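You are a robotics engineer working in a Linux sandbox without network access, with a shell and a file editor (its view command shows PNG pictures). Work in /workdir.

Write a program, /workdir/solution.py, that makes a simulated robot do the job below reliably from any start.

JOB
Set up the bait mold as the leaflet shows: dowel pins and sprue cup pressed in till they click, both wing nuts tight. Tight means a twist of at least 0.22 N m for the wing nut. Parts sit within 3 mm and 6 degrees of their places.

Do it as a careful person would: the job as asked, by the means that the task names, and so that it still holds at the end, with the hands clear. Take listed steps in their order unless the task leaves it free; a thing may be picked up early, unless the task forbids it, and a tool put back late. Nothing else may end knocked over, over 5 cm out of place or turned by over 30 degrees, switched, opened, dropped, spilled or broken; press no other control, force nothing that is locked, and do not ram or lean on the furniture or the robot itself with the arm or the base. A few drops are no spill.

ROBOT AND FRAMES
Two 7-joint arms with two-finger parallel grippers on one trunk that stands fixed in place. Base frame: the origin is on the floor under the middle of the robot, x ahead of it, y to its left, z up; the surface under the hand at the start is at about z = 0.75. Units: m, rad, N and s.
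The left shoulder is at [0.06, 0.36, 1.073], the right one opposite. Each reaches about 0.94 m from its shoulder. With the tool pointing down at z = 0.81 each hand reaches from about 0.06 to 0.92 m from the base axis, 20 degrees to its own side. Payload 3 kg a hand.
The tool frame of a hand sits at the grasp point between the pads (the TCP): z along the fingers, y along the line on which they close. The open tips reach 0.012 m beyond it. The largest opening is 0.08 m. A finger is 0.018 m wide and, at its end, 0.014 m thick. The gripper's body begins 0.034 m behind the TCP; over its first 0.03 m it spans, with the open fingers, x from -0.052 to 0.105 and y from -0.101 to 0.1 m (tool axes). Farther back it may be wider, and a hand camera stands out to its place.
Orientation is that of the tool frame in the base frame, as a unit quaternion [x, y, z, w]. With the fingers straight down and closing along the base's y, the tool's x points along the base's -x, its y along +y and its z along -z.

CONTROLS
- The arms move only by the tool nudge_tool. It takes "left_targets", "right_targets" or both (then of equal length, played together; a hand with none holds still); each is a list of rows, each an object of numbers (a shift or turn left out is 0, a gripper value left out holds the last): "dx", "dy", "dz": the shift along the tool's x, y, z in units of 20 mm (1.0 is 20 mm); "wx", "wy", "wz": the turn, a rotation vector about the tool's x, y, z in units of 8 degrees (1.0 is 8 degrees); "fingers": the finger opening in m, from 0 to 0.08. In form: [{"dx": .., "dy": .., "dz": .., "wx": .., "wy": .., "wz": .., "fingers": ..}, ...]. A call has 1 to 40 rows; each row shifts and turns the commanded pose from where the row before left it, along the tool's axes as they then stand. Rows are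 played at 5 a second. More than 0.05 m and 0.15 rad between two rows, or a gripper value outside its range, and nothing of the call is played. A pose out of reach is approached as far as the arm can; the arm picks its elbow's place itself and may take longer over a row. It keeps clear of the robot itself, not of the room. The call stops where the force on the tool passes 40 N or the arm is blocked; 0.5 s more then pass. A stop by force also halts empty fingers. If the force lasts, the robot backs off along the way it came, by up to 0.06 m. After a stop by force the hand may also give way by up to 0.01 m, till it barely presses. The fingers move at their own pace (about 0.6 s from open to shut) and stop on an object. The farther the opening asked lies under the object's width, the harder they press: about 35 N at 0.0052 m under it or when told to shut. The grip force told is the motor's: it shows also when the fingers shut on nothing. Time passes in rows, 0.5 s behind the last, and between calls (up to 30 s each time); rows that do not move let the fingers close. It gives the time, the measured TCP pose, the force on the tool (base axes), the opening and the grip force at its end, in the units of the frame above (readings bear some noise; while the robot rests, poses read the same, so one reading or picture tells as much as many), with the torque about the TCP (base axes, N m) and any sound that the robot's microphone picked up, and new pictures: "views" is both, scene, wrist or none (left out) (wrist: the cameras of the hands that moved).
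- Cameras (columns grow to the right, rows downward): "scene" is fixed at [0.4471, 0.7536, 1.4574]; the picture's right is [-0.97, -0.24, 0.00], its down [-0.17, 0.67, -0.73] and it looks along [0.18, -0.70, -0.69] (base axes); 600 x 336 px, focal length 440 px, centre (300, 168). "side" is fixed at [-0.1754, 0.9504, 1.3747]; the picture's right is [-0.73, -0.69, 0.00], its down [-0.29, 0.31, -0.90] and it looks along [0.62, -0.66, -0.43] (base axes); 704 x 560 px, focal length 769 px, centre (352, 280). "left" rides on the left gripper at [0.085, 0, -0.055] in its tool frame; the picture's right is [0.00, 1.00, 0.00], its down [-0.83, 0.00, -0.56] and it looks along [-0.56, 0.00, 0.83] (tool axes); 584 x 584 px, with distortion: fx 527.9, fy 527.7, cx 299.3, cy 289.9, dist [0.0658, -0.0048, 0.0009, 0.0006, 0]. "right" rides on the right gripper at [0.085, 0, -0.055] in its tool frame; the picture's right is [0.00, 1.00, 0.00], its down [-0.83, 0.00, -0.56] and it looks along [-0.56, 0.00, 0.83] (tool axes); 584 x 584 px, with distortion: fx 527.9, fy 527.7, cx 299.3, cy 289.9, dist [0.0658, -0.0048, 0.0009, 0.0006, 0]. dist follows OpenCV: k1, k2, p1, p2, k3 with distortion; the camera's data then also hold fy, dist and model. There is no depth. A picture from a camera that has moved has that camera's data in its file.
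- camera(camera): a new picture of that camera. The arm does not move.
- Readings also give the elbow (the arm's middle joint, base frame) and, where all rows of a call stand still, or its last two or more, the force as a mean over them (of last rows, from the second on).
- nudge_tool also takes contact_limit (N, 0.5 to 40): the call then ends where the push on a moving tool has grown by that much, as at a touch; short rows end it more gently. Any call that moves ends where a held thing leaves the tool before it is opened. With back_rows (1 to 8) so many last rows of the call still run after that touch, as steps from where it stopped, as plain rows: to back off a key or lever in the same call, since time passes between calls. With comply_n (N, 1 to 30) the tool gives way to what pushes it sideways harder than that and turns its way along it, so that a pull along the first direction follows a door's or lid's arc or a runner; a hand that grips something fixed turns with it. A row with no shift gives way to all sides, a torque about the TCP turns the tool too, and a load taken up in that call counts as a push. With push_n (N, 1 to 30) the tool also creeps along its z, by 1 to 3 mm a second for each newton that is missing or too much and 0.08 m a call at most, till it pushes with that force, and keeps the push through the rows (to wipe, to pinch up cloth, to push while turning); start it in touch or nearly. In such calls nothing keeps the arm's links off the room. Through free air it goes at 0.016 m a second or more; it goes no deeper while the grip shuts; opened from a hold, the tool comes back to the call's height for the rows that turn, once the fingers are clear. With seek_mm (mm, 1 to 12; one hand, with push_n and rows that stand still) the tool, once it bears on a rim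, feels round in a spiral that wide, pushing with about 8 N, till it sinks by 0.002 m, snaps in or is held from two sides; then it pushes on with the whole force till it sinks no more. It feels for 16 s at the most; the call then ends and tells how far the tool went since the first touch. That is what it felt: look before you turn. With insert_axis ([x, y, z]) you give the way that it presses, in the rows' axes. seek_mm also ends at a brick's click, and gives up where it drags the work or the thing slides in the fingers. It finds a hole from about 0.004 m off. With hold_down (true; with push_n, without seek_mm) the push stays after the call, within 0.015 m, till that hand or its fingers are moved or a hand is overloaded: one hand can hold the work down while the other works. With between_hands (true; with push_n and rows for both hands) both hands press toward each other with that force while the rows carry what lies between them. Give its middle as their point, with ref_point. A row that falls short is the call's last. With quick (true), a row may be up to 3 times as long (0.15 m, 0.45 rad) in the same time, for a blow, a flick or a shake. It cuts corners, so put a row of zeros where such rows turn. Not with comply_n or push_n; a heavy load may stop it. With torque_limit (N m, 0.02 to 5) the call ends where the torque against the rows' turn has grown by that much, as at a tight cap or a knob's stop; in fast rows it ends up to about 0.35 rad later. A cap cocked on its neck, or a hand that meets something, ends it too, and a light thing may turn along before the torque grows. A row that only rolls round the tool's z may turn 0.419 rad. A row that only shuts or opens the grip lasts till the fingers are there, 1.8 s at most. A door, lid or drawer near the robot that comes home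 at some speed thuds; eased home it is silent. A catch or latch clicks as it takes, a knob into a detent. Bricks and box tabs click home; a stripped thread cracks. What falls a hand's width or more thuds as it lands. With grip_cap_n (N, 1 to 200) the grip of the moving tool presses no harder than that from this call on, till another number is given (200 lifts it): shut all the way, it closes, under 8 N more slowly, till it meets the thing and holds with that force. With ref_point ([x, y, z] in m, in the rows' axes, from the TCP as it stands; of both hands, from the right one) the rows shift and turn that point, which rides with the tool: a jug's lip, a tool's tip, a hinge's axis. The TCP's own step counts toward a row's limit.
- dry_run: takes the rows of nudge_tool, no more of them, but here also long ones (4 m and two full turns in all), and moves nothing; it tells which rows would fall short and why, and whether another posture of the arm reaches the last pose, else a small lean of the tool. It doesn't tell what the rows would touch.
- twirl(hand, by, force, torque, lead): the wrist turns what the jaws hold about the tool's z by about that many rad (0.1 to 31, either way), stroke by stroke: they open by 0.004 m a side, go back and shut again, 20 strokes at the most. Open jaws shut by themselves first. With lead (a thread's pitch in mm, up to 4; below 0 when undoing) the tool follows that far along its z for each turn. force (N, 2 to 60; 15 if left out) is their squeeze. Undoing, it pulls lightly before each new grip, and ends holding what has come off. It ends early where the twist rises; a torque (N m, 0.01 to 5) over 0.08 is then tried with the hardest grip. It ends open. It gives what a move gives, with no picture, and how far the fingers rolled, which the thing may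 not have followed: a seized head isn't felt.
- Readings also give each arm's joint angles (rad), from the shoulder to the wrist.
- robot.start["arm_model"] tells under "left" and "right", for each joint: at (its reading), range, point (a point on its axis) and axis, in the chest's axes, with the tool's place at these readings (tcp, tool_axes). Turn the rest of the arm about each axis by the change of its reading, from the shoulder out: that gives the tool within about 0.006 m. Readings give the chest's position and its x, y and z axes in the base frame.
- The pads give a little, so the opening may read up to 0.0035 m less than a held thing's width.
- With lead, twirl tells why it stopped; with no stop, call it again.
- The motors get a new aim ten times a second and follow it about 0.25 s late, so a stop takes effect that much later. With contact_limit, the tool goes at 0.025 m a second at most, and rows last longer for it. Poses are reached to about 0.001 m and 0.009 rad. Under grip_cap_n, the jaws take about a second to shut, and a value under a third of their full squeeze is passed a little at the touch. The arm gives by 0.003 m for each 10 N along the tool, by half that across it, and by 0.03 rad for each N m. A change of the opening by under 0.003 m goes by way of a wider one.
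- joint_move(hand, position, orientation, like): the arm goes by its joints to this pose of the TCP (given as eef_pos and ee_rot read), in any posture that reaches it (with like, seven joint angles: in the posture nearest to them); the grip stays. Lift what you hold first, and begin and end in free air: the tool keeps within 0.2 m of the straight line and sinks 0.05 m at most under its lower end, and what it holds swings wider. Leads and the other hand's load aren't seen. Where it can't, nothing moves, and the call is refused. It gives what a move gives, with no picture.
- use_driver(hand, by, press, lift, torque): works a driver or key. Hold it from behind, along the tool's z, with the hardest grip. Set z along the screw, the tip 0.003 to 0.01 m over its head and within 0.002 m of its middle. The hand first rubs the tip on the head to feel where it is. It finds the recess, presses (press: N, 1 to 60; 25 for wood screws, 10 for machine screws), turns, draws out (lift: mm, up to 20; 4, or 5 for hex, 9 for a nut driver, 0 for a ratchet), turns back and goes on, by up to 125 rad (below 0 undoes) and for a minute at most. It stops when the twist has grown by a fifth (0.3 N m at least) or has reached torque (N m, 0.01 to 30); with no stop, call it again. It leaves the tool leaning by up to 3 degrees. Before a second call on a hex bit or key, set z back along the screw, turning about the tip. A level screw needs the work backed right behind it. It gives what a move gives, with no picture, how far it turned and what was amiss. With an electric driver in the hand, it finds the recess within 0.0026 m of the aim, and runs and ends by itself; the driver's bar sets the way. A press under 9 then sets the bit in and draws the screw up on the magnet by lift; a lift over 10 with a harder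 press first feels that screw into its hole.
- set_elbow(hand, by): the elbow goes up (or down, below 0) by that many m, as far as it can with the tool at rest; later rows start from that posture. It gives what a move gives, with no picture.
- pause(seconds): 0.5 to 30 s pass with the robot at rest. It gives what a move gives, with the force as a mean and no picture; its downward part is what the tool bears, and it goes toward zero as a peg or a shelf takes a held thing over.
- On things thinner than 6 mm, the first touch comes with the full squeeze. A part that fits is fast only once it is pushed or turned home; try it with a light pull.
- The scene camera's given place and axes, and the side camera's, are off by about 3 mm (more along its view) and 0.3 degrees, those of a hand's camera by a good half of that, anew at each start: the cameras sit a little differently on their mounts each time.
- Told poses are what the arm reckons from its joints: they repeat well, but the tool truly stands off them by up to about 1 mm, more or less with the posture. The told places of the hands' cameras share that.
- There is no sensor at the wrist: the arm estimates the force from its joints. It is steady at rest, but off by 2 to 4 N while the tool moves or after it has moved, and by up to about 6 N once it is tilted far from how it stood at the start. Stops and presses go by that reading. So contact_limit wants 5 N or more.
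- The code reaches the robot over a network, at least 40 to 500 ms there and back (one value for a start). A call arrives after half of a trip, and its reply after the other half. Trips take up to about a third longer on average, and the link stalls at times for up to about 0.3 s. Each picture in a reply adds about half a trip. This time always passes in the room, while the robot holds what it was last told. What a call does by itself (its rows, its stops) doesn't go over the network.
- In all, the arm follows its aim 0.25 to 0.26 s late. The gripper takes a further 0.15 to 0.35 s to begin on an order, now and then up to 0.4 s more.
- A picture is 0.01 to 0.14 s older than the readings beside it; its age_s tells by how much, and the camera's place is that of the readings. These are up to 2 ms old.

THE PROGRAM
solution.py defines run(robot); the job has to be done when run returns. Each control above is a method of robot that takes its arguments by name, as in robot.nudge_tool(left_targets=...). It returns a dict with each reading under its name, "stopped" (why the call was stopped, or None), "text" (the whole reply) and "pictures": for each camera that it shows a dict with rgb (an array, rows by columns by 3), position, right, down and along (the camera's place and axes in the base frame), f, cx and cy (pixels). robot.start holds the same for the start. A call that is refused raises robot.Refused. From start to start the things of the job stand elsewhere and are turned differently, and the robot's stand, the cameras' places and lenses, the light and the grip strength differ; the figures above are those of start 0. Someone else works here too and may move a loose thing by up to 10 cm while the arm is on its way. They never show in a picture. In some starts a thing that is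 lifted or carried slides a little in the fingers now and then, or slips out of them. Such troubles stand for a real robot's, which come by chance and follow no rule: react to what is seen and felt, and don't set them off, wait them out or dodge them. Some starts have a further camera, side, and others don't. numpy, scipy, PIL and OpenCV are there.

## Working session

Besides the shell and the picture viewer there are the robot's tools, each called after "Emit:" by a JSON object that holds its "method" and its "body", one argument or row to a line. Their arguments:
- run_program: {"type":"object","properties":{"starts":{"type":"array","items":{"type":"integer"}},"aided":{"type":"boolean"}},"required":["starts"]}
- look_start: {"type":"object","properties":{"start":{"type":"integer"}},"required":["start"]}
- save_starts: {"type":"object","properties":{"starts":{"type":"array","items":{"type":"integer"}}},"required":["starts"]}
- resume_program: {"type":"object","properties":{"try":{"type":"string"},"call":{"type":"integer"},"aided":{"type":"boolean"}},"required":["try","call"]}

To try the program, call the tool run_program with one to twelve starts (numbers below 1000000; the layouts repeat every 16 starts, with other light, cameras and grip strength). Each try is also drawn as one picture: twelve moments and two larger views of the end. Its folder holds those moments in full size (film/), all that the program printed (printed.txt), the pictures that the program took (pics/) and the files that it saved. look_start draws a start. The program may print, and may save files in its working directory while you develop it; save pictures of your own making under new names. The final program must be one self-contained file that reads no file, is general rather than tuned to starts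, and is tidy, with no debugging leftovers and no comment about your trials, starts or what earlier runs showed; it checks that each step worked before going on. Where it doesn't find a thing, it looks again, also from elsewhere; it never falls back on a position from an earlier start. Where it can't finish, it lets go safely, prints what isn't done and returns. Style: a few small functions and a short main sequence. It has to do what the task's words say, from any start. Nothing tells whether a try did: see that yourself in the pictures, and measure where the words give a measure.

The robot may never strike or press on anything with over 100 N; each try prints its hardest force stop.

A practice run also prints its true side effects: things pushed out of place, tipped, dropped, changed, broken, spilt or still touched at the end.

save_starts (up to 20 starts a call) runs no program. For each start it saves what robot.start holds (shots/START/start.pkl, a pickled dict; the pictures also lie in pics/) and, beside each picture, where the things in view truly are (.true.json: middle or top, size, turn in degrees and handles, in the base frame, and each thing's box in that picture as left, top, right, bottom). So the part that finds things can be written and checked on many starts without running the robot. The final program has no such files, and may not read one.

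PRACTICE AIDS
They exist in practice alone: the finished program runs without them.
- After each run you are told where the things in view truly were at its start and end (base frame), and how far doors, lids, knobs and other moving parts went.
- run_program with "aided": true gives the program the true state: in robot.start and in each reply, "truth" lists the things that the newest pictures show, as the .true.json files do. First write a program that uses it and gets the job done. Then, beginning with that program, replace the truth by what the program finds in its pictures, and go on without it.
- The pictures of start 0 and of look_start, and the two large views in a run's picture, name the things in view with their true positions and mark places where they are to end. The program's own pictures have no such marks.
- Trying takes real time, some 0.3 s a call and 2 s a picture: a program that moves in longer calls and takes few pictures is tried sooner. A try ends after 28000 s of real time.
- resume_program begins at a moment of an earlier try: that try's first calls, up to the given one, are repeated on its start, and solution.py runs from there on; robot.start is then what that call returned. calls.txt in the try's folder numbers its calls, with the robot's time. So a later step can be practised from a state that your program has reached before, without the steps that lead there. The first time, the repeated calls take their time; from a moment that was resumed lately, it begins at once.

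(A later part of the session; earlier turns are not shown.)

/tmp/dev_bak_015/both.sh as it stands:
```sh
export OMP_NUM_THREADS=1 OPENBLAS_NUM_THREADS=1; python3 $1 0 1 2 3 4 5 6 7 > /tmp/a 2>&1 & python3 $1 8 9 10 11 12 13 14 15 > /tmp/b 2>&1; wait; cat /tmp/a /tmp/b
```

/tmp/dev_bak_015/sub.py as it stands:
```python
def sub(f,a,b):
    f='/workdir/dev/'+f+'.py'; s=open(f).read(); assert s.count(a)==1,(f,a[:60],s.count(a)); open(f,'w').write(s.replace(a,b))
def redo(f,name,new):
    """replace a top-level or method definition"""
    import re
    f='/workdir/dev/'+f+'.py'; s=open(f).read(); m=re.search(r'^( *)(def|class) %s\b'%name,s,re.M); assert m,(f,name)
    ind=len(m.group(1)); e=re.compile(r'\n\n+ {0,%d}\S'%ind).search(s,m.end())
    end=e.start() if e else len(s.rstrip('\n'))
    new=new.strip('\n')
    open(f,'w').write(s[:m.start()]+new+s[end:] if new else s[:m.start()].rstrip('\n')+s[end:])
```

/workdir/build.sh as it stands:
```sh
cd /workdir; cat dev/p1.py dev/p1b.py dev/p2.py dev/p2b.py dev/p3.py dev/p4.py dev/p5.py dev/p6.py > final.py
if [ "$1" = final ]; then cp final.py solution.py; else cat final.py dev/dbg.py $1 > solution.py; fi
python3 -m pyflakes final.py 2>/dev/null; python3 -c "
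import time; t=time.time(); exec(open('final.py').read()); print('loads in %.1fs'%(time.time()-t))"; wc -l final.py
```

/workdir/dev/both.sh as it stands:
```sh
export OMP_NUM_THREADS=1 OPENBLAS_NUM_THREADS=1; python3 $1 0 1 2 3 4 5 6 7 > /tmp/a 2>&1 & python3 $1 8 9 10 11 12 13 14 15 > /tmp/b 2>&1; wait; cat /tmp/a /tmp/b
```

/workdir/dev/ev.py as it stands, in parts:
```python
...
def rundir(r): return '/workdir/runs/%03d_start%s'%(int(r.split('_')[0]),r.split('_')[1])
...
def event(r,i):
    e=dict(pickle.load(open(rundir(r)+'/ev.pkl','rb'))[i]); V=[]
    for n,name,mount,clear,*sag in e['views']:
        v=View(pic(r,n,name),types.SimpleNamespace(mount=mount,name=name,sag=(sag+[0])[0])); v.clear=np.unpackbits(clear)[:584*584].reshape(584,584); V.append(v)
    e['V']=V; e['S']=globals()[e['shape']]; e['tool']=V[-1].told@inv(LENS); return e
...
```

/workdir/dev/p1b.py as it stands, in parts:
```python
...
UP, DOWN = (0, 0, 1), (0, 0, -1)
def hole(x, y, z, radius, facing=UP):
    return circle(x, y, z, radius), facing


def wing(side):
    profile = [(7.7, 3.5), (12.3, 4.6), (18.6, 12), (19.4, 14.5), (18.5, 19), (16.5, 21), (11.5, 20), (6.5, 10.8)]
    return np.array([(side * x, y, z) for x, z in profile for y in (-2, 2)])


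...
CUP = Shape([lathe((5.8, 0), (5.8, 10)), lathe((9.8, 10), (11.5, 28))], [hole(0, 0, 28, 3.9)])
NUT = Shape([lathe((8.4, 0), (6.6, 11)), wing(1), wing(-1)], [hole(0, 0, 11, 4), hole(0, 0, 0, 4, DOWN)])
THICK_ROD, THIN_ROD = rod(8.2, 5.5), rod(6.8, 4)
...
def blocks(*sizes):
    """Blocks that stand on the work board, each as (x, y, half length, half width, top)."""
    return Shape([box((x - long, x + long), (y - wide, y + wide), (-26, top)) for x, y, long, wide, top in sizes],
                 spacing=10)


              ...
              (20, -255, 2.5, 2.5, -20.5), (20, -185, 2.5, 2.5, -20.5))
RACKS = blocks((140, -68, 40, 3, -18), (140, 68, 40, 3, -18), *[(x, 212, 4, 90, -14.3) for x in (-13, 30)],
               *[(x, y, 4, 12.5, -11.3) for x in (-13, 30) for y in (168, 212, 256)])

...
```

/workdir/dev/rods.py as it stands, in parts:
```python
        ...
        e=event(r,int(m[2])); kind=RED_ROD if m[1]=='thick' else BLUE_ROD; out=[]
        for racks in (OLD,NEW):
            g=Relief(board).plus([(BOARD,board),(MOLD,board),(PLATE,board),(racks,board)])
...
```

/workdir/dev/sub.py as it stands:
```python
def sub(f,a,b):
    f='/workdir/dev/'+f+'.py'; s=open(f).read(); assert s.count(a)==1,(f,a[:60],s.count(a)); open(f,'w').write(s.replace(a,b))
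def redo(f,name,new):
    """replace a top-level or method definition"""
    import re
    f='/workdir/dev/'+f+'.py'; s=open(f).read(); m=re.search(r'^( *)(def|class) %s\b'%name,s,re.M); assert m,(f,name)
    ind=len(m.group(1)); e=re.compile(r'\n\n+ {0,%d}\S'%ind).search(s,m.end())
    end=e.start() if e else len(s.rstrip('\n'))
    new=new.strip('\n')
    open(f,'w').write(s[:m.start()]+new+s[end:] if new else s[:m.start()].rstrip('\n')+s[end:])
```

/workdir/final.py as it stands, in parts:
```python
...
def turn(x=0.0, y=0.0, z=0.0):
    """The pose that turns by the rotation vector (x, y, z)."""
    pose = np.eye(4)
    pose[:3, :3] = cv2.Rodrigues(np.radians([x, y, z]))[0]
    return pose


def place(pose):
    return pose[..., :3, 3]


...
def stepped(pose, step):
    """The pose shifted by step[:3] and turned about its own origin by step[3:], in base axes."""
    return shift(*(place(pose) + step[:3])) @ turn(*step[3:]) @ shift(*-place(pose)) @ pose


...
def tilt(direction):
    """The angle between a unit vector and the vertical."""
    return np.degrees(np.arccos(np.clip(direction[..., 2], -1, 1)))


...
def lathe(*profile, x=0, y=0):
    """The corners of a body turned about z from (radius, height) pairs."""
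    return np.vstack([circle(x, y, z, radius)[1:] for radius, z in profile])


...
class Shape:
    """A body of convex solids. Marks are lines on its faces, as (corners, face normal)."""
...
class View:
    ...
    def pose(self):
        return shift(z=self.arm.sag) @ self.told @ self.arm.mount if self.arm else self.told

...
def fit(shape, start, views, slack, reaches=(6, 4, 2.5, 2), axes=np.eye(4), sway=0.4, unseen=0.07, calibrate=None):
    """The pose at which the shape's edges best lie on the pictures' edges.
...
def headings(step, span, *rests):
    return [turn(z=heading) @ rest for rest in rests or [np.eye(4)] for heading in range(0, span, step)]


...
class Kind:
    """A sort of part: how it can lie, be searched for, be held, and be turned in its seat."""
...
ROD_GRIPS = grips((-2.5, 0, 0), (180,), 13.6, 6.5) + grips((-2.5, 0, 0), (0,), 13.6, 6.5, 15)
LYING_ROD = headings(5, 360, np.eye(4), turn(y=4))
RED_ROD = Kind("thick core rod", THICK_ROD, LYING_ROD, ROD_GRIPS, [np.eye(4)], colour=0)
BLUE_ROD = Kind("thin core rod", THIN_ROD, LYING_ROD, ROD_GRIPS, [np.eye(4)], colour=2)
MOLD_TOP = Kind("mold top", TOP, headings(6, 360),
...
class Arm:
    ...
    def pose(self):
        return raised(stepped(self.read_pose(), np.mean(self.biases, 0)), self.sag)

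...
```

```bash
cd /workdir; python3 - <<'EOF'
exec(open('/workdir/dev/sub.py').read())
sub('p1b','''RACKS = blocks((140, -68, 40, 3, -18), (140, 68, 40, 3, -18), *[(x, 212, 4, 90, -14.3) for x in (-13, 30)],
               *[(x, y, 4, 12.5, -11.3) for x in (-13, 30) for y in (168, 212, 256)])''','''# The rods' near rail is drawn thin where it passes between their handles and collars.
RACKS = blocks((140, -68, 40, 3, -18), (140, 68, 40, 3, -18), (-13, 212, 1.2, 90, -14.3), (30, 212, 4, 90, -14.3),
               *[(-13, y, 4, 6, -14.3) for y in (128, 296)],
               *[(x, y, 4, 12.5, -11.3) for x in (-13, 30) for y in (168, 212, 256)])''')
sub('p2b','''LYING_ROD = headings(5, 360, np.eye(4), turn(y=4))
RED_ROD = Kind("thick core rod", THICK_ROD, LYING_ROD, ROD_GRIPS, [np.eye(4)], colour=0)
BLUE_ROD = Kind("thin core rod", THIN_ROD, LYING_ROD, ROD_GRIPS, [np.eye(4)], colour=2)''','''ROD_SLACK = (4, 4, 0.4, 1.5, 1.5, 10)
RED_ROD = Kind("thick core rod", THICK_ROD, headings(5, 360), ROD_GRIPS, [np.eye(4)], slack=ROD_SLACK, colour=0)
BLUE_ROD = Kind("thin core rod", THIN_ROD, headings(5, 360), ROD_GRIPS, [np.eye(4)], slack=ROD_SLACK, colour=2)''')
EOF
sed -i 's/for racks in (OLD,NEW)/for racks in (OLD,)/; s/^RUNS=.*/RUNS=["24_100","24_101","24_102","24_103","24_104","24_105","24_106","24_107","22_33","22_35","22_36","22_41","22_42","22_45","22_47","21_30"]/' dev/rods.py
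bash build.sh; bash dev/both.sh dev/rods.py | awk -F'|' '{split($1,a," "); if(a[1]!=l) printf "\n%s ",a[1]; l=a[1]; printf "%s%s ", a[2], $2}'
```

```text
loads in 1.4s
1491 final.py

24_100 thin [-29.6 -10.5] t1 m253 thin [-29.3 -10.4] t1 m358 thick [-29.2  -8.9] t1 m299 thick [-29.5  -8.9] t1 m304 
24_101 thin [-29.  -10.4] t1 m269 thin [-29.2 -10.4] t1 m361 thick [-29.1  -8.9] t1 m308 thick [-29.1  -8.7] t1 m339 thick [-29.1  -8.9] t1 m344 
24_102 thin [-29.2 -10.7] t1 m162 thin [-29.3 -10.4] t1 m275 thick [-29.3  -8.9] t2 m285 thick [-29.3  -9. ] t1 m292 
24_103 thin [-29.6 -10.5] t1 m257 thin [-30.  -10.4] t1 m340 thick [-29.9  -9. ] t2 m312 thick [-29.8  -9. ] t1 m314 
24_104 thin [-29.1 -10.7] t1 m268 thin [-29.2 -10.5] t1 m346 thick [-29.2  -8.8] t2 m303 thick [-29.3  -8.9] t1 m322 
24_105 thin [-28.8 -10.8] t1 m235 thin [-28.8 -10.4] t1 m289 thick [-29.1  -8.9] t1 m287 thick [-28.9  -9. ] t2 m299 
24_106 thin [-29.4 -10.3] t1 m245 thin [-29.6 -10.4] t1 m315 thick [-29.3  -9. ] t2 m331 thick [-29.4  -9. ] t2 m332 
24_107 thin [-29.7 -10.4] t1 m276 thin [-29.3 -10.4] t1 m330 thick [-29.6  -9. ] t1 m349 thick [-29.5  -9. ] t1 m393 
22_33 thin [-29.8 -10.5] t1 m297 thin [-29.6 -10.5] t1 m414 thick [-29.8  -8.9] t2 m369 thick [-29.7  -9. ] t1 m386 
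22_35 thin [-30.8  -8.5] t0 m233 thin [-30.8  -8.7] t0 m338 thick [-30.3  -8.8] t1 m344 thick [-30.3  -8.9] t1 m341 
22_36 thin [-29.7 -10.3] t1 m209 thin [-29.8 -10.5] t1 m338 thick [-29.6  -8.9] t2 m313 thick [-29.6  -9. ] t2 m374 
22_41 thin [-29.9 -10.4] t1 m282 thin [-29.7 -10.4] t1 m361 thick [-29.8  -8.9] t2 m345 thick [-29.7  -8.9] t1 m334 
22_42 thin [-29.8 -10.4] t1 m235 thin [-29.9 -10.4] t1 m347 thick [-29.7  -9.2] t2 m291 thick [-29.8  -9. ] t2 m293 
22_45 thin [-29.2 -10.9] t1 m201 thin [-29.2 -10.3] t1 m284 thick [-29.3  -8.9] t2 m287 thick [-29.4  -8.9] t2 m305 
22_47 thin [-29.  -10.4] t1 m279 thin [-28.9 -10.3] t1 m348 thick [-28.8  -8.9] t2 m285 thick [-29.6  -6.5] t1 m376 
21_30 thin [-30.5  -8.8] t1 m293 thin [-28.5 -10.4] t1 m345 thick [-28.3  -9. ] t2 m293 thick [-28.3  -8.9] t2 m328 thick [-24.8  -8.8] t0 m335 
```

```bash
cd /workdir; cat > /tmp/n3.py <<'EOF'
import re
exec(open('/workdir/dev/ev.py').read().split("if __name__")[0])
base=dict(r0=8.4,r1=6.6,h=11,t=2,bore=4,x0=7.7,z0=3.5,x1=12.3,z1=4.6,x2=18.6,z2=12,x3=19.4,z3=14.5,x4=18.5,z4=19,x5=16.5,z5=21,x6=11.5,z6=20,x7=6.5,z7=10.8)
def nut(k):
    w=lambda s:np.array([(s*k['x%d'%i],y,k['z%d'%i]) for i in range(8) for y in (-k['t'],k['t'])])
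    return Shape([lathe((k['r0'],0),(k['r1'],k['h'])),w(1),w(-1)],[hole(0,0,k['h'],k['bore']),hole(0,0,0,k['bore'],DOWN)])
D=[]
for r in ['24_100','24_101','24_103','24_104','24_105','22_33','22_36','23_4','23_5']:
    L=open(rundir(r)+'/log.txt').read(); n=0
    for m in re.finditer(r'second_thoughts wing nut 2v e(\d+)(?:.*\n){1,6}?.*refine e(\d+)',L):
        a,b=event(r,int(m[1])),event(r,int(m[2]))
        if a['V'][0].arm.name==b['V'][0].arm.name and norm(place(a['pose']-b['pose']))<3 and n<3: D.append((b['pose'],a['V']+b['V'])); n+=1
if sys.argv[1]=='0':
  D=D[::2]
else: D=D[1::2]
print(len(D),[int(tilt(p[:3,2])) for p,V in D])
SL=(3,3,.5,1,1,4)
def score(k):
    S=nut(k); M=[fit(S,p,V,SL,(4,3,2),sway=.3) for p,V in D]
    return np.mean([m.share for m in M]),M
s0,M=score(base); print(s0)
for rnd in range(3):
  D=[(stepped(m.pose,[0,0,p[2,3]-m.pose[2,3],0,0,0]),V) for m,(p,V) in zip(M,D)]; s0,M=score(base)
  for key in base:
    st=.25 if key in('r0','r1','t','bore','h') else .5
    for d in (st,-st):
        while True:
            k=dict(base); k[key]=round(k[key]+d,2); s,MM=score(k)
            if s>s0+.0015: base,s0,M=k,s,MM
            else: break
  print(base,s0,flush=True)
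EOF
timeout 560 bash dev/both.sh /tmp/n3.py
```

```text
13 [0, 98, 98, 0, 0, 98, 0, 0, 0, 98, 98, 98, 98]
0.5002565821764619
{'r0': 8.4, 'r1': 6.85, 'h': 11, 't': 1.75, 'bore': 4.25, 'x0': 7.7, 'z0': 3.5, 'x1': 13.3, 'z1': 4.6, 'x2': 18.6, 'z2': 12, 'x3': 19.4, 'z3': 14.0, 'x4': 18.5, 'z4': 19, 'x5': 16.5, 'z5': 21, 'x6': 11.5, 'z6': 20, 'x7': 6.5, 'z7': 10.8} 0.5455904100681953
{'r0': 8.4, 'r1': 6.85, 'h': 11, 't': 1.75, 'bore': 4.25, 'x0': 7.7, 'z0': 2.5, 'x1': 13.3, 'z1': 4.6, 'x2': 18.6, 'z2': 12, 'x3': 19.4, 'z3': 14.0, 'x4': 18.5, 'z4': 19, 'x5': 16.5, 'z5': 21, 'x6': 11.5, 'z6': 20, 'x7': 6.5, 'z7': 10.8} 0.5533316483833037
{'r0': 8.4, 'r1': 6.85, 'h': 11, 't': 1.75, 'bore': 4.25, 'x0': 7.7, 'z0': 2.5, 'x1': 13.3, 'z1': 4.6, 'x2': 18.6, 'z2': 12, 'x3': 19.4, 'z3': 14.0, 'x4': 18.5, 'z4': 19, 'x5': 16.5, 'z5': 21, 'x6': 11.5, 'z6': 20, 'x7': 6.5, 'z7': 10.8} 0.5535141207615296
13 [0, 0, 98, 0, 0, 0, 0, 1, 0, 99, 98, 98, 98]
0.5144483646202679
{'r0': 8.4, 'r1': 6.85, 'h': 11, 't': 1.75, 'bore': 4.25, 'x0': 7.7, 'z0': 3.0, 'x1': 13.3, 'z1': 4.6, 'x2': 19.1, 'z2': 12, 'x3': 19.4, 'z3': 14.5, 'x4': 18.5, 'z4': 19, 'x5': 16.5, 'z5': 21, 'x6': 11.5, 'z6': 20, 'x7': 6.5, 'z7': 10.8} 0.558991209739004
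{'r0': 8.4, 'r1': 6.85, 'h': 11, 't': 1.75, 'bore': 4.25, 'x0': 7.7, 'z0': 2.5, 'x1': 13.3, 'z1': 4.6, 'x2': 19.1, 'z2': 12, 'x3': 19.4, 'z3': 14.5, 'x4': 18.5, 'z4': 19, 'x5': 16.5, 'z5': 21, 'x6': 11.5, 'z6': 20, 'x7': 6.5, 'z7': 10.8} 0.5641622772991213
{'r0': 8.4, 'r1': 6.85, 'h': 11, 't': 1.75, 'bore': 4.25, 'x0': 7.7, 'z0': 2.5, 'x1': 13.3, 'z1': 4.6, 'x2': 19.1, 'z2': 12, 'x3': 19.4, 'z3': 14.5, 'x4': 18.5, 'z4': 19, 'x5': 16.5, 'z5': 21, 'x6': 11.5, 'z6': 20, 'x7': 6.5, 'z7': 10.8} 0.5637820300720896
```

```bash
cd /workdir; python3 - <<'EOF'
exec(open('/workdir/dev/sub.py').read())
sub('p2b','''ROD_SLACK = (4, 4, 0.4, 1.5, 1.5, 10)
RED_ROD = Kind("thick core rod", THICK_ROD, headings(5, 360), ROD_GRIPS, [np.eye(4)], slack=ROD_SLACK, colour=0)
BLUE_ROD = Kind("thin core rod", THIN_ROD, headings(5, 360), ROD_GRIPS, [np.eye(4)], slack=ROD_SLACK, colour=2)''','''RED_ROD = Kind("thick core rod", THICK_ROD, headings(5, 360), ROD_GRIPS, [np.eye(4)], colour=0)
BLUE_ROD = Kind("thin core rod", THIN_ROD, headings(5, 360), ROD_GRIPS, [np.eye(4)], colour=2)''')
sub('p1b','''[(7.7, 3.5), (12.3, 4.6), (18.6, 12), (19.4, 14.5),''','''[(7.7, 2.5), (13.3, 4.6), (18.9, 12), (19.4, 14.3),''')
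sub('p1b','for y in (-2, 2)])','for y in (-1.75, 1.75)])')
sub('p1b','''NUT = Shape([lathe((8.4, 0), (6.6, 11)), wing(1), wing(-1)], [hole(0, 0, 11, 4), hole(0, 0, 0, 4, DOWN)])''','''NUT = Shape([lathe((8.4, 0), (6.85, 11)), wing(1), wing(-1)], [hole(0, 0, 11, 4.25), hole(0, 0, 0, 4.25, DOWN)])''')
EOF
bash build.sh; bash dev/both.sh dev/rods.py | awk -F'|' '{split($1,a," "); if(a[1]!=l) printf "\n%s ",a[1]; l=a[1]; printf "%s%s ", a[2], $2}'; echo; bash dev/both.sh dev/plan.py > /tmp/plan_after3.txt 2>&1; diff <(sort -n /tmp/plan_after.txt) <(sort -n /tmp/plan_after3.txt) && echo same; grep -n "seek_mm" runs/024*/log.txt | cut -c1-190 | head -40
```

```text
loads in 1.5s
1490 final.py

24_100 thin [-29.6 -10.4] t1 m255 thin [-29.3 -10.3] t1 m356 thick [-29.2  -8.9] t1 m328 thick [-29.5  -8.9] t1 m341 
24_101 thin [-29.  -10.3] t1 m267 thin [-29.2 -10.3] t1 m360 thick [-29.2  -8.9] t1 m299 thick [-29.2  -8.7] t1 m334 thick [-29.1  -8.9] t1 m340 
24_102 thin [-29.2 -10.6] t1 m163 thin [-29.3 -10.3] t1 m268 thick [-29.4  -8.9] t1 m276 thick [-29.3  -8.9] t1 m290 
24_103 thin [-29.6 -10.4] t1 m259 thin [-30.  -10.3] t1 m332 thick [-29.9  -9. ] t1 m308 thick [-29.8  -9. ] t1 m312 
24_104 thin [-29.1 -10.6] t1 m265 thin [-29.2 -10.4] t1 m345 thick [-29.2  -8.8] t1 m297 thick [-29.4  -8.9] t1 m335 
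24_105 thin [-28.9 -10.6] t0 m231 thin [-28.9 -10.3] t1 m287 thick [-29.2  -8.9] t1 m281 thick [-29.  -9.] t1 m294 
24_106 thin [-29.4 -10.3] t0 m276 thin [-29.7 -10.4] t1 m361 thick [-29.4  -9. ] t1 m326 thick [-29.4  -9. ] t1 m327 
24_107 thin [-29.7 -10.4] t1 m270 thin [-29.4 -10.3] t1 m329 thick [-29.7  -8.9] t1 m342 thick [-29.6  -8.9] t1 m385 
22_33 thin [-29.9 -10.5] t0 m332 thin [-29.6 -10.4] t1 m411 thick [-29.8  -8.9] t1 m368 thick [-29.7  -9. ] t1 m379 
22_35 thin [-30.9  -8.3] t0 m232 thin [-30.9  -8.4] t0 m333 thick [-30.3  -8.9] t1 m341 thick [-30.3  -8.9] t1 m337 
22_36 thin [-29.7 -10.3] t1 m225 thin [-29.8 -10.4] t1 m330 thick [-29.6  -8.9] t1 m308 thick [-29.7  -9. ] t1 m370 
22_41 thin [-29.9 -10.4] t1 m318 thin [-29.7 -10.3] t1 m358 thick [-29.8  -8.9] t1 m337 thick [-30.4  -6.3] t1 m345 
22_42 thin [-29.8 -10.3] t1 m233 thin [-29.9 -10.3] t1 m347 thick [-29.8  -9. ] t1 m286 thick [-29.8  -9. ] t1 m283 
22_45 thin [-29.3 -10.6] t1 m197 thin [-29.3 -10.3] t1 m284 thick [-29.3  -8.9] t1 m285 thick [-29.5  -8.9] t1 m297 
22_47 thin [-29.  -10.3] t1 m277 thin [-28.9 -10.3] t1 m349 thick [-28.8  -8.9] t1 m275 thick [-29.   -8.7] t1 m347 
21_30 thin [-30.6  -8.5] t0 m285 thin [-28.5 -10.4] t1 m342 thick [-28.4  -8.9] t1 m289 thick [-28.3  -8.8] t1 m325 thick [-24.7  -9.1] t0 m333 
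9c9
< 8 pin t90 STAGE l g8 o26 L25/10 s682/592 res55 [ 91.9 114.1 -15.8]; pin l g8 o26 L20/35 s633/593; nut t116 STAGE r g38 o47 L34/25 s704/624 res125 [  58.2 -155.9  -12.6]; nut t125 STAGE l g38 o47 L0/27 s692/580 res98 [ 79.8 184.1 -18. ]; nut t98 STAGE l g38 o47 L43/30 s624/594 res25 [ 91.9 114.1 -22.8]
---
> 8 pin t90 STAGE l g8 o26 L25/10 s682/592 res55 [ 91.9 114.1 -15.8]; pin l g8 o26 L20/35 s633/593; nut t116 STAGE r g38 o47 L34/25 s704/624 res125 [  58.2 -155.9  -12.8]; nut t125 STAGE l g38 o47 L0/27 s693/580 res98 [ 79.8 184.1 -18. ]; nut t98 STAGE l g38 o47 L43/30 s624/594 res25 [ 91.9 114.1 -22.8]
runs/024_start100/log.txt:120: 445.8 c208      r {'push_n': 9, 'seek_mm': 3, 'insert_axis': [0.34, 0.001, 0.94]} z814.6 F [0.0, -0.6, -3.6] Tz 0.23 gap 0.0519  stopped in row 10 (right hand)
runs/024_start101/log.txt:87: 377.2 c156      l {'push_n': 9, 'seek_mm': 3, 'insert_axis': [0.028, 0.003, 1.0]} z795.0 F [0.6, 2.2, 0.9] Tz -0.06 gap 0.0134  stopped in row 10 (left hand): i
runs/024_start101/log.txt:107: 463.0 c186      l {'push_n': 9, 'seek_mm': 3, 'insert_axis': [0.04, -0.003, 0.999]} z793.8 F [1.4, -1.4, 8.7] Tz -0.07 gap 0.0134  
runs/024_start102/log.txt:43: 215.2 c67       r {'push_n': 9, 'seek_mm': 3, 'insert_axis': [0.175, -0.0, 0.985]} z799.7 F [0.5, 1.0, 0.5] Tz -0.21 gap 0.0088 snap stopped in row 10 (right ha
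runs/024_start102/log.txt:107: 467.7 c180      l {'push_n': 9, 'seek_mm': 3, 'insert_axis': [0.028, 0.004, 1.0]} z791.3 F [-1.6, 0.5, 0.3] Tz 0.02 gap 0.0136  stopped in row 10 (left hand): 
runs/024_start103/log.txt:87: 347.2 c150      l {'push_n': 9, 'seek_mm': 3, 'insert_axis': [0.012, -0.0, 1.0]} z794.7 F [1.0, 0.9, 4.2] Tz 0.07 gap 0.0133  stopped in row 10 (left hand): it 
runs/024_start103/log.txt:105: 412.6 c180      l {'push_n': 9, 'seek_mm': 3, 'insert_axis': [0.006, 0.004, 1.0]} z793.4 F [12.3, 3.5, 7.0] Tz 0.44 gap 0.0133  
runs/024_start103/log.txt:127: 483.9 c206      r {'push_n': 9, 'seek_mm': 3, 'insert_axis': [0.269, -0.001, 0.963]} z814.5 F [3.1, 5.0, -0.6] Tz 0.18 gap 0.0519  
runs/024_start104/log.txt:29: 146.6 c45       r {'push_n': 9, 'seek_mm': 3, 'insert_axis': [-0.007, -0.001, 1.0]} z804.2 F [0.4, 1.4, 2.2] Tz -0.01 gap 0.0087  stopped in row 10 (right hand)
runs/024_start104/log.txt:94: 458.6 c168      l {'push_n': 9, 'seek_mm': 3, 'insert_axis': [-0.081, 0.003, 0.997]} z790.4 F [-0.1, -0.3, -0.8] Tz -0.08 gap 0.0137  stopped in row 10 (left ha
runs/024_start104/log.txt:126: 558.1 c218      l {'push_n': 9, 'seek_mm': 3, 'insert_axis': [-0.009, -0.001, 1.0]} z794.9 F [-1.0, 0.0, 2.9] Tz 0.08 gap 0.0133  stopped in row 10 (left hand)
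runs/024_start104/log.txt:144: 619.7 c244      l {'push_n': 9, 'seek_mm': 3, 'insert_axis': [-0.147, 0.004, 0.989]} z793.1 F [4.9, -3.3, -2.2] Tz -0.1 gap 0.0133  
runs/024_start104/log.txt:235:1030.2 c426      r {'push_n': 9, 'seek_mm': 3, 'insert_axis': [0.168, -0.005, 0.986]} z819.0 F [-1.2, -1.5, 0.7] Tz -0.14 gap 0.038  stopped in row 10 (right ha
runs/024_start104/log.txt:270:1215.7 c515      l {'push_n': 9, 'seek_mm': 3, 'insert_axis': [-0.01, 0.002, 1.0]} z816.7 F [0.4, -2.1, 0.6] Tz 0.13 gap 0.0213 snap stopped in row 8 (left hand
runs/024_start105/log.txt:43: 203.2 c75       r {'push_n': 9, 'seek_mm': 3, 'insert_axis': [0.006, 0.005, 1.0]} z798.8 F [0.8, 1.3, -2.1] Tz 0.15 gap 0.0088 snap stopped in row 10 (right han
runs/024_start105/log.txt:128: 501.9 c213      l {'push_n': 9, 'seek_mm': 3, 'insert_axis': [0.006, -0.011, 1.0]} z814.4 F [-14.4, -0.4, 2.1] Tz 0.04 gap 0.0139  
runs/024_start105/log.txt:188: 796.9 c352      r {'push_n': 9, 'seek_mm': 3, 'insert_axis': [0.016, -0.005, 1.0]} z818.9 F [0.6, -0.3, 0.4] Tz 0.23 gap 0.0154  stopped in row 10 (right hand)
runs/024_start105/log.txt:223: 975.2 c444      r {'push_n': 9, 'seek_mm': 3, 'insert_axis': [0.014, 0.003, 1.0]} z816.6 F [-1.9, -0.5, 0.1] Tz 0.22 gap 0.0218 snap stopped in row 8 (right ha
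runs/024_start106/log.txt:108: 428.9 c197      l {'push_n': 9, 'seek_mm': 3, 'insert_axis': [0.015, -0.005, 1.0]} z793.5 F [0.2, 2.0, 1.5] Tz -0.01 gap 0.0137  stopped in row 10 (left hand):
runs/024_start106/log.txt:126: 475.4 c222      l {'push_n': 9, 'seek_mm': 3, 'insert_axis': [0.036, -0.005, 0.999]} z794.2 F [-1.0, -0.4, 2.0] Tz -0.12 gap 0.0137  stopped in row 10 (left ha
runs/024_start106/log.txt:161: 591.0 c277      r {'push_n': 9, 'seek_mm': 3, 'insert_axis': [0.023, -0.008, 1.0]} z824.8 F [-1.9, -1.7, 2.6] Tz 0.05 gap 0.0143  stopped in row 10 (right hand
runs/024_start107/log.txt:98: 446.2 c164      l {'push_n': 9, 'seek_mm': 3, 'insert_axis': [-0.127, -0.001, 0.992]} z792.9 F [-0.1, 2.1, 0.6] Tz 0.02 gap 0.0135  stopped in row 10 (left hand
runs/024_start107/log.txt:116: 504.3 c183      l {'push_n': 9, 'seek_mm': 3, 'insert_axis': [-0.001, 0.0, 1.0]} z794.3 F [2.7, -0.2, 0.1] Tz -0.04 gap 0.0135  stopped in row 10 (left hand): 
```

```bash
cd /workdir; for d in runs/024* runs/022*; do echo $d; awk '/===== mold top/{p=1} /===== right wing/{p=0} p' $d/log.txt | grep -E "choose|measure_load|line_up|contact_limit': 7|seek|check|refine" | sed -E 's/stopped in row.*/STOP/; s/\{.*seek.*\}/SEEK/; s/\{.contact.*\}//' | cut -c13-175; done
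```

```text
runs/024_start100
 choose mold top -> right gap 52 open 70 pick lean 20 head -2; put lean 20 head -0 goal [688.2 -98.3 784.8] t0 y-0 
 refine e54 m299/0.48 [850.5 -50.4 764.8] t4 y-1 d[ 1.3  0.3 -0.   0.2 -0.5 -0. ] 
 measure_load no fit m2/0.53 held [ 1.9  0.  31.6] steady m1/0.52 slid m2/0.53 
 line_up level 816.1 off [ 0.2  0.   0.8 -0.1 -0.2 -0.1] 
     r  z834.5 F [1.4, 0.0, -5.0] Tz 0.25 gap 0.0519  STOP
     r SEEK z814.6 F [0.0, -0.6, -3.6] Tz 0.23 gap 0.0519  STOP
     r  z814.7 F [-0.5, -0.7, -3.1] Tz 0.19 gap 0.0519  
 check e55 m2284/0.75 [688.3 -98.7 784.8] t0 y0 d[ 0.5  0.8 -0.6  0.2 -0.3  0.1] 
runs/024_start101
 choose mold top -> left gap 14 open 32 pick lean 0 head -84; put lean 0 head -90 goal [538.2 100.3 785.9] t0 y0 
 check e55 m88/0.33 [490.2  83.3 785.8] t0 y-0 d[ 0.3  0.6  0.  -0.  -0.1 -0.5] 
 check e56 m167/0.47 [490.  116.3 785.8] t0 y-0 d[ 0.3 -0.4  0.  -0.  -0.  -0.9] 
 check e57 m155/0.56 [489.9  48.6 785.8] t0 y1 d[-0.3 -0.1  0.   0.  -0.1  0.1] 
 check e58 m217/0.47 [489.3 151.2 785.8] t0 y-0 d[-0.2  0.5  0.1  0.  -0.1 -0.6] 
 refine e59 m703/0.70 [688.3 122.9 767.8] t1 y6 d[ 0.  -0.4  0.  -0.1 -0.3  3.9] 
 measure_load e60 m439/0.70 [540.   99.8 829. ] t0 y1 d[ 1.1 -0.   0.  -0.  -0.7  0.1]  held [-0.2  9.1 29.2] steady m439/0.70 slid m450/0.71 
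 line_up level 814.5 off [ 0.4 -0.1  0.3 -0.  -0.2  0.1] 
     l  z814.7 F [-0.3, 1.9, -0.5] Tz -0.03 gap 0.0139  
 check e61 m2008/0.70 [538.5  99.9 785.6] t0 y0 d[-0.  -0.1 -0.1 -0.1  0.  -0.1] 
runs/024_start102
 choose mold top -> left gap 14 open 32 pick lean 1 head -90; put lean 0 head -90 goal [589.   99.4 785. ] t0 y0 
 check e55 m109/0.40 [540.6  82.6 784.8] t0 y0 d[ 0.1  0.5  0.1 -0.  -0.   0.2] 
 check e56 m119/0.37 [540.6 115.4 784.8] t0 y-1 d[ 0.2 -0.7  0.  -0.  -0.1 -0.6] 
 check e57 m132/0.51 [539.9  48.2 784.8] t0 y-0 d[-0.6  0.1  0.1  0.  -0.1 -0.2] 
 check e58 m221/0.46 [539.9 149.8 784.9] t0 y0 d[-0.5 -0.2  0.1  0.  -0.1  0. ] 
 refine e59 m721/0.75 [729.2  99.4 766.7] t1 y0 d[ 0.  -0.1 -0.  -0.  -0.4 -4. ] 
 measure_load e60 m318/0.71 [591.3  99.  826.5] t1 y-0 d[ 1.   0.3 -0.2 -0.5 -0.9 -0.4]  held [ 0.1  9.  29.2] steady m318/0.71 slid m328/0.72 
 line_up level 814.9 off [ 0.3 -0.1 -0.   0.1 -0.1 -0.2] 
     l  z815.4 F [-0.7, -0.3, -2.5] Tz -0.02 gap 0.0139  
 check e61 m2159/0.72 [589.1  99.4 784.8] t0 y0 d[-0.1  0.2 -0.  -0.  -0.1  0.3] 
runs/024_start103
 choose mold top -> right gap 52 open 70 pick lean 15 head -0; put lean 15 head -0 goal [687.4 -51.1 784.7] t0 y-0 
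 check e53 m147/0.44 [639.5 -66.2 784.9] t0 y-1 d[-0.4  0.7 -0.   0.   0.1 -1. ] 
 check e54 m122/0.43 [639.  -33.4 784.9] t0 y1 d[-0.8 -0.5  0.  -0.   0.   0.8] 
 check e55 m176/0.44 [ 638.7 -101.5  784.8] t0 y0 d[-1.3 -0.6 -0.   0.   0.2  0. ] 
 check e56 m161/0.47 [638.7   1.5 784.9] t0 y-0 d[-1.   0.5  0.  -0.   0.1 -0.6] 
 refine e57 m346/0.59 [830.2 -51.  766.5] t1 y0 d[ 2.8 -0.1 -0.   0.  -0.6 -3.8] 
 measure_load no fit m1/0.55 held [-0.4  0.  30.9] steady m1/0.54 slid m1/0.55 
 line_up level 814.7 off [-0.2  0.   0.5  0.1  0.1 -0.1] 
     r  z823.8 F [4.7, -1.8, -4.2] Tz 0.06 gap 0.0519  STOP
     r SEEK z814.5 F [3.1, 5.0, -0.6] Tz 0.18 gap 0.0519  
     r  z814.5 F [3.2, 4.6, 1.7] Tz 0.22 gap 0.0519  
 check e58 m2220/0.72 [687.3 -50.6 784.5] t0 y-0 d[-1.3 -0.8 -0.4 -0.  -0.1 -0.4] 
runs/024_start104
 choose mold top -> right gap 14 open 32 pick lean 0 head -169; put lean 0 head 91 goal [635.8 101.5 784.9] t0 y1 
 check e65 m125/0.39 [587.6  83.5 784.6] t0 y2 d[ 0.1  0.6  0.  -0.  -0.1  0.7] 
 check e66 m137/0.47 [587.3 116.6 784.6] t0 y0 d[ 0.3 -0.3  0.1  0.  -0.  -0.4] 
 check e67 m213/0.45 [588.2  48.4 784.6] t0 y1 d[ 0.3 -0.5  0.1 -0.  -0.1  0.5] 
 check e68 m144/0.51 [586.3 151.5 784.6] t0 y1 d[-0.2  0.6  0.1 -0.  -0.1 -0.2] 
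 refine e69 m562/0.70 [ 743.  -182.4  758.7] t0 y101 d[-0.1 -0.   0.   0.3  0.1 -0. ] 
 measure_load e70 m370/0.69 [638.1 101.2 824.2] t1 y1 d[ 1.   0.1  0.2 -0.1 -0.5  0.3]  held [-0.8 -9.  28.4] steady m370/0.69 slid m366/0.68 
 line_up level 813.2 off [ 0.  -0.1 -0.6  0.1  0.1  0.1] 
     r  z813.9 F [-0.5, -0.7, -1.4] Tz -0.12 gap 0.0141  STOP
 check e71 m2036/0.70 [635.9 100.5 784.3] t0 y1 d[-0.  -0.1 -0.3  0.2 -0.2 -0.1] 
runs/024_start105
 choose mold top -> left gap 14 open 32 pick lean 1 head -90; put lean 0 head -90 goal [588.    0.8 785.1] t0 y-0 
 check e56 m138/0.48 [540.1 -16.  785.1] t0 y0 d[ 0.4  0.5  0.1 -0.  -0.   0.3] 
 check e57 m226/0.60 [540.1  17.4 785.1] t0 y0 d[ 0.4 -0.1  0.  -0.  -0.   0. ] 
 check e58 m120/0.46 [539.4 -51.2 785.1] t0 y0 d[-0.3 -0.7  0.1  0.  -0.1  0.3] 
 check e59 m186/0.42 [540.   51.1 785.1] t0 y-0 d[ 0.3 -0.4  0.1  0.  -0.1 -0.3] 
 refine e60 m739/0.75 [728.4   0.4 767.1] t1 y-0 d[-0.  -0.1  0.  -0.1 -0.3 -4. ] 
 measure_load e61 m305/0.66 [588.    1.  828.5] t1 y-0 d[ 0.5  0.2  0.2  0.1  0.3 -0.1]  held [ 0.9  8.5 28.4] steady m305/0.66 slid m344/0.76 
 line_up level 814.4 off [-0.1  0.2 -0.2 -0.1  0.3  0. ] 
     l  z824.1 F [-1.6, 1.3, -5.4] Tz -0.01 gap 0.0139  STOP
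     l SEEK z814.4 F [-14.4, -0.4, 2.1] Tz 0.04 gap 0.0139  
     l  z814.4 F [-11.8, -2.3, 4.4] Tz -0.38 gap 0.0139  
 check e62 m2254/0.75 [589.2   0.9 784.9] t0 y-0 d[ 0.8  0.4 -0.1 -0.1 -0.4 -0.1] 
runs/024_start106
 choose mold top -> left gap 14 open 32 pick lean 3 head 82; put lean 0 head -90 goal [687.2   0.5 785.3] t0 y-0 
 check e59 m107/0.37 [638.6 -16.  785.2] t0 y-1 d[ 0.1  0.3  0.  -0.  -0.1 -1.2] 
 check e60 m141/0.43 [638.7  17.  785.3] t0 y-1 d[ 0.2 -0.7  0.   0.  -0.1 -0.6] 
 check e61 m139/0.51 [638.2 -50.4 785.3] t0 y0 d[-0.4 -0.2  0.1  0.  -0.1  0.2] 
 check e62 m251/0.50 [638.2  51.5 785.4] t0 y0 d[-0.3 -0.2  0.2  0.  -0.2  0.2] 
 refine e63 m893/0.76 [799.2 110.3 764.6] t3 y172 d[0.1 0.3 0.  0.1 0.4 3.9] 
 measure_load e64 m415/0.71 [687.9   2.7 827.3] t1 y0 d[ 0.8  0.6  0.2  0.  -0.6 -0.1]  held [ 1.   8.8 29. ] steady m415/0.71 slid m438/0.73 
 line_up level 813.9 off [-0.  -0.5 -0.1  0.1  0.2  0.2] 
     l  z813.9 F [-0.8, -0.1, -1.8] Tz -0.06 gap 0.014  
 check e65 m2023/0.72 [687.6   1.  784.8] t0 y0 d[ 0.4  0.2 -0.4 -0.  -0.2 -0. ] 
runs/024_start107
 choose mold top -> left gap 52 open 70 pick lean 11 head -10; put lean 10 head -180 goal [687.8  48.4 784.9] t0 y0 
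 check e57 m234/0.62 [639.9  31.2 785. ] t0 y1 d[ 0.7 -0.6 -0.   0.   0.   0.7] 
 check e58 m221/0.60 [639.7  65.2 785. ] t0 y1 d[ 0.7 -0.6  0.   0.   0.   0.9] 
 check e59 m212/0.56 [639.9  -2.3 785.1] t0 y-0 d[ 0.7 -0.1  0.1 -0.  -0.1 -0.3] 
 check e60 m187/0.51 [639.2  99.6 785.1] t0 y0 d[ 0.2 -0.3  0.1 -0.  -0.1  0.3] 
 refine e61 m374/0.50 [837.6 205.8 762.4] t3 y170 d[-0.2 -0.3  0.  -0.3  0.  -4.2] 
 measure_load e62 m100/0.41 [687.9  48.4 828.1] t2 y1 d[-0.9 -0.2  0.7 -0.2  1.5  0. ]  held [12.2  0.2 26.4] steady m35/0.31 slid m100/0.41 
 line_up level 813.9 off [-0.3 -0.3 -0.2 -0.1  0.2 -0. ] 
     l  z814.5 F [1.2, 1.5, 1.5] Tz -0.06 gap 0.052  
 check e63 m2265/0.72 [687.5  49.  784.4] t0 y0 d[-0.3 -0.  -0.6 -0.  -0.1 -0.1] 
runs/022_start33
 choose mold top -> right gap 52 open 70 pick lean 11 head 0; put lean 10 head -0 goal [688.  -99.5 785.2] t0 y-0 
 check e54 m137/0.47 [638.3 -83.4 786.2] t0 y1 d[-0.7 -0.7 -0.  -0.   0.1  0.9] vs re rod [-0.7  0.1  0.2] t0
 refine e55 m347/0.54 [829.1 -98.7 767.7] t1 y0 d[ 0.6  0.9 -0.  -0.2  0.  -0.1] vs ld top [ 0.8  1.3 -0.6] t0
 measure_load no fit m-0/0.42 held [-2.6  0.  30.3] steady m-9/0.36 slid m-0/0.42 
 line_up level 815.9 off [-0.3  0.2  0.1  0.2  0.2 -0.2] 
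     r  z825.4 F [-0.3, -1.6, -4.0] Tz -0.17 gap 0.052  STOP
     r SEEK z814.8 F [1.2, 0.1, 0.3] Tz -0.51 gap 0.052  STOP
     r  z814.7 F [1.2, -1.4, -3.6] Tz 0.0 gap 0.052  
 check e56 m2227/0.72 [687.5 -99.8 785.9] t0 y0 d[-0.2 -0.2 -0.4  0.1 -0.2 -0. ] vs ld top [ 0.4  0.1 -0.5] t0
runs/022_start35
 choose mold top -> right gap 14 open 32 pick lean 5 head 46; put lean 0 head 90 goal [636.8  -0.1 786. ] t0 y0 
 check e53 m189/0.48 [590.4 -18.5 785.7] t0 y1 d[ 0.2 -0.3  0.  -0.   0.   0.6] vs re rod [ 1.3 -1.2 -0.3] t0
 check e54 m147/0.46 [590.4  16.  785.7] t0 y1 d[ 0.2  0.2 -0.  -0.  -0.   1.1] vs re rod [ 0.4 -0.5 -0.3] t0
 check e55 m190/0.42 [590.1 -52.8 785.8] t0 y0 d[-0.1 -0.6  0.1 -0.  -0.1  0.3] vs re rod [ 1.1 -1.6 -0.2] t0
 check e56 m133/0.49 [589.8  49.4 785.7] t0 y0 d[-0.4 -0.4  0.  -0.  -0.1  0.3] vs re rod [ 0.8 -1.4 -0.2] t0
 refine e57 m746/0.77 [ 731.4 -324.1  758.3] t5 y-44 d[ 0.1  0.5  0.  -0.4 -0.2 -0. ] vs ld top [ 0.3 -1.6 -1.1] t5
 measure_load e58 m342/0.67 [640.8   0.2 829.1] t1 y-0 d[ 0.6  0.6  0.1 -0.2 -0.4  0. ] vs ld top [ 0.6 -0.9 -0.2] t0 held [-0.4 -8.6 29.5] steady m342/0.67 slid m
 line_up level 815.5 off [ 0.1 -0.3 -0.3 -0.2  0.   0.2] 
     r  z815.9 F [0.7, -1.4, -4.1] Tz 0.29 gap 0.014  
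 check e59 m2071/0.71 [639.2  -1.5 785.5] t0 y-0 d[ 0.4 -0.3 -0.2 -0.1 -0.3 -0.1] vs ld top [ 1.2 -1.4 -0.8] t0
runs/022_start36
 choose mold top -> right gap 52 open 70 pick lean 20 head -2; put lean 20 head 0 goal [687.7 -99.  785.6] t0 y0 
 refine e54 m362/0.51 [850.3 -52.2 765.7] t4 y-1 d[ 1.9 -1.5  0.   0.2 -0.6  0.1] vs ld top [ 1.1 -0.4 -0.7] t4
 measure_load no fit m1/0.50 held [ 2.5  0.  31.3] steady m0/0.50 slid m1/0.50 
 line_up level 817.2 off [ 0.1 -0.1 -0.6 -0.2  0.1  0.1] 
     r  z827.0 F [1.2, -0.8, -3.3] Tz 0.04 gap 0.0519  STOP
     r SEEK z815.5 F [0.3, -0.7, -3.3] Tz 0.06 gap 0.0519  STOP
     r  z815.5 F [-0.4, -0.4, -4.0] Tz 0.18 gap 0.0519  
 check e55 m2346/0.74 [688.8 -99.3 786.5] t0 y0 d[ 1.3  0.  -0.3  0.2 -0.5  0.1] vs ld top [0.7 0.6 0.1] t0
runs/022_start41
 choose mold top -> left gap 14 open 32 pick lean 1 head -90; put lean 0 head -90 goal [586.8  -1.8 785.9] t0 y-0 
 check e53 m150/0.45 [538.3 -18.5 786. ] t0 y0 d[ 0.3  0.4  0.1 -0.   0.   0.4] vs re rod [-0.7 -1.4 -0. ] t0
 check e54 m148/0.43 [538.5  14.3 785.9] t0 y-1 d[ 0.4 -0.8  0.  -0.  -0.  -0.5] vs re rod [-1.5 -3.1 -0.1] t0
 check e55 m167/0.53 [537.7 -53.3 786. ] t0 y0 d[-0.2 -0.4  0.1  0.  -0.   0.5] vs re rod [-1.3 -2.2  0. ] t0
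 check e56 m219/0.45 [538.3  49.8 786.1] t0 y-1 d[ 0.1  0.7  0.1  0.  -0.2 -1.3] vs re rod [-0.7 -2.   0.2] t0
 refine e57 m733/0.76 [726.8  -2.  767.6] t1 y-0 d[-0.4 -0.4  0.  -0.1  0.  -0.1] vs ld top [-1.5 -2.  -0.8] t0
 measure_load e58 m401/0.72 [589.   -2.5 828.1] t1 y-0 d[ 0.8 -1.1  0.   0.1 -0.8 -0.1] vs ld top [-1.3 -2.6 -0.3] t0 held [-1.   8.8 29.4] steady m401/0.72 slid m
 line_up level 815.7 off [ 0.1 -0.  -0.1  0.1  0.1  0. ] 
     l  z815.5 F [-1.3, 2.1, -0.5] Tz 0.02 gap 0.0139  
 check e59 m2107/0.71 [587.2  -2.  785.3] t0 y-0 d[ 0.5  0.1 -0.6  0.1 -0.4  0.1] vs ld top [-0.9 -2.  -1. ] t0
runs/022_start42
 choose mold top -> left gap 14 open 32 pick lean 4 head 82; put lean 0 head -90 goal [687.3   0.5 785.4] t0 y-0 
 check e54 m117/0.43 [638.3 -16.1 785.2] t0 y0 d[-0.5  0.5  0.1 -0.  -0.1  0. ] vs re rod [-0.7  1.  -0.7] t0
 check e55 m217/0.59 [638.8  16.8 785.2] t0 y1 d[ 0.1 -0.7  0.1  0.  -0.   0.8] vs re rod [-0.2  0.2 -0.7] t0
 check e56 m137/0.50 [638.  -50.5 785.2] t0 y-0 d[-0.8 -0.   0.1  0.  -0.1 -0.1] vs re rod [-1.   0.4 -0.7] t0
 check e57 m200/0.45 [638.9  51.2 785.3] t0 y0 d[ 0.2 -0.3  0.1  0.  -0.   0.1] vs re rod [-1.1  0.2 -0.7] t0
 refine e58 m901/0.77 [799.2 109.9 765.1] t3 y172 d[-0.5  0.1  0.   0.3  0.2 -0. ] vs ld top [-0.8  1.  -1.3] t3
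 measure_load e59 m435/0.67 [689.1   1.4 826.7] t0 y-0 d[ 1.1 -0.  -0.1 -0.2 -0.3 -0.1] vs ld top [-0.9  0.4 -0.6] t0 held [ 0.1  9.1 28.5] steady m435/0.67 slid m
 line_up level 813.5 off [ 0.3 -0.   0.8 -0.1 -0.   0.2] 
     l  z814.4 F [-0.6, -1.1, -2.1] Tz 0.19 gap 0.0138  STOP
 check e60 m2039/0.73 [687.8   0.9 785.4] t0 y-0 d[ 0.3  0.4  0.3 -0.1 -0.1 -0. ] vs ld top [-0.3  0.9 -0.9] t0
runs/022_start45
 choose mold top -> left gap 14 open 32 pick lean 4 head 77; put lean 0 head -90 goal [538.5  49.4 786. ] t0 y-0 
 check e55 m142/0.47 [490.   31.6 786. ] t0 y-0 d[ 0.2 -0.8  0.  -0.  -0.  -0.3] vs re rod [ 1.  -1.6 -0. ] t0
 check e56 m164/0.47 [490.1  66.  786. ] t0 y-1 d[ 0.2 -0.5  0.  -0.  -0.  -1. ] vs re rod [ 0.1 -1.6 -0. ] t0
 check e57 m132/0.47 [489.5  -1.7 786. ] t0 y0 d[-0.3 -0.1  0.1  0.  -0.1  0.1] vs re rod [ 0.5 -0.7  0.1] t0
 check e58 m247/0.51 [489.3 100.9 786. ] t0 y-0 d[-0.6  0.5  0.1  0.  -0.1 -0.2] vs re rod [ 0.3 -0.3  0.1] t0
 refine e59 m740/0.74 [657.4 110.6 767.5] t5 y167 d[0.1 0.2 0.  0.1 0.3 4. ] vs ld top [ 0.5 -0.8 -0.9] t4
 measure_load e60 m351/0.64 [538.9  49.4 828.8] t0 y-0 d[ 1.2 -0.1  0.3 -0.2 -0.3 -0. ] vs ld top [ 0.8 -0.7 -0.6] t0 held [ 0.5  9.2 28.6] steady m351/0.64 slid m
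 line_up level 813.9 off [-0.   0.5  0.1 -0.2  0.2  0.4] 
     l  z814.2 F [-1.9, 1.3, 1.9] Tz 0.29 gap 0.0139  
 check e61 m2052/0.71 [538.2  49.9 785.9] t0 y-0 d[-0.4  0.5 -0.1 -0.1 -0.2 -0.1] vs ld top [ 0.1 -1.  -0.5] t0
runs/022_start47
 choose mold top -> left gap 14 open 32 pick lean 3 head 84; put lean 0 head -90 goal [637.8   0.1 785.7] t0 y-0 
 check e53 m110/0.41 [589.6 -16.5 785.5] t0 y0 d[ 0.2  0.5  0.1 -0.  -0.1  0.1] vs re rod [ 0.6  0.6 -0.5] t0
 check e54 m178/0.49 [589.   16.8 785.5] t0 y0 d[-0.5 -0.2  0.1 -0.  -0.   0.4] vs re rod [-0.  -0.1 -0.5] t0
 check e55 m129/0.55 [589.2 -50.9 785.5] t0 y-0 d[-0.1  0.   0.1  0.  -0.1  0. ] vs re rod [ 0.2  0.  -0.5] t0
 check e56 m207/0.46 [589.3  51.2 785.5] t0 y-1 d[-0.2  0.2  0.1  0.  -0.2 -0.5] vs re rod [ 0.3 -0.1 -0.4] t0
 refine e57 m758/0.71 [794.7 108.9 765.2] t3 y174 d[-0.4  0.4  0.  -0.1  0.2 -0. ] vs ld top [-0.1  1.  -1.2] t3
 measure_load e58 m445/0.68 [639.2   0.3 826.8] t0 y0 d[ 1.3 -0.1 -0.   0.1 -0.4  0.1] vs ld top [ 0.1 -0.7 -0.6] t0 held [ 0.3  9.3 29.4] steady m445/0.68 slid m4
 line_up level 814.5 off [ 0.2  0.1 -0.4 -0.2  0.1  0.2] 
     l  z815.0 F [0.7, 2.4, -0.5] Tz -0.13 gap 0.0141  STOP
 check e59 m1965/0.69 [637.8   0.4 785.5] t0 y-0 d[-0.3  0.5  0.1 -0.  -0.4 -0.1] vs ld top [-0.4  0.4 -0.9] t0
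```

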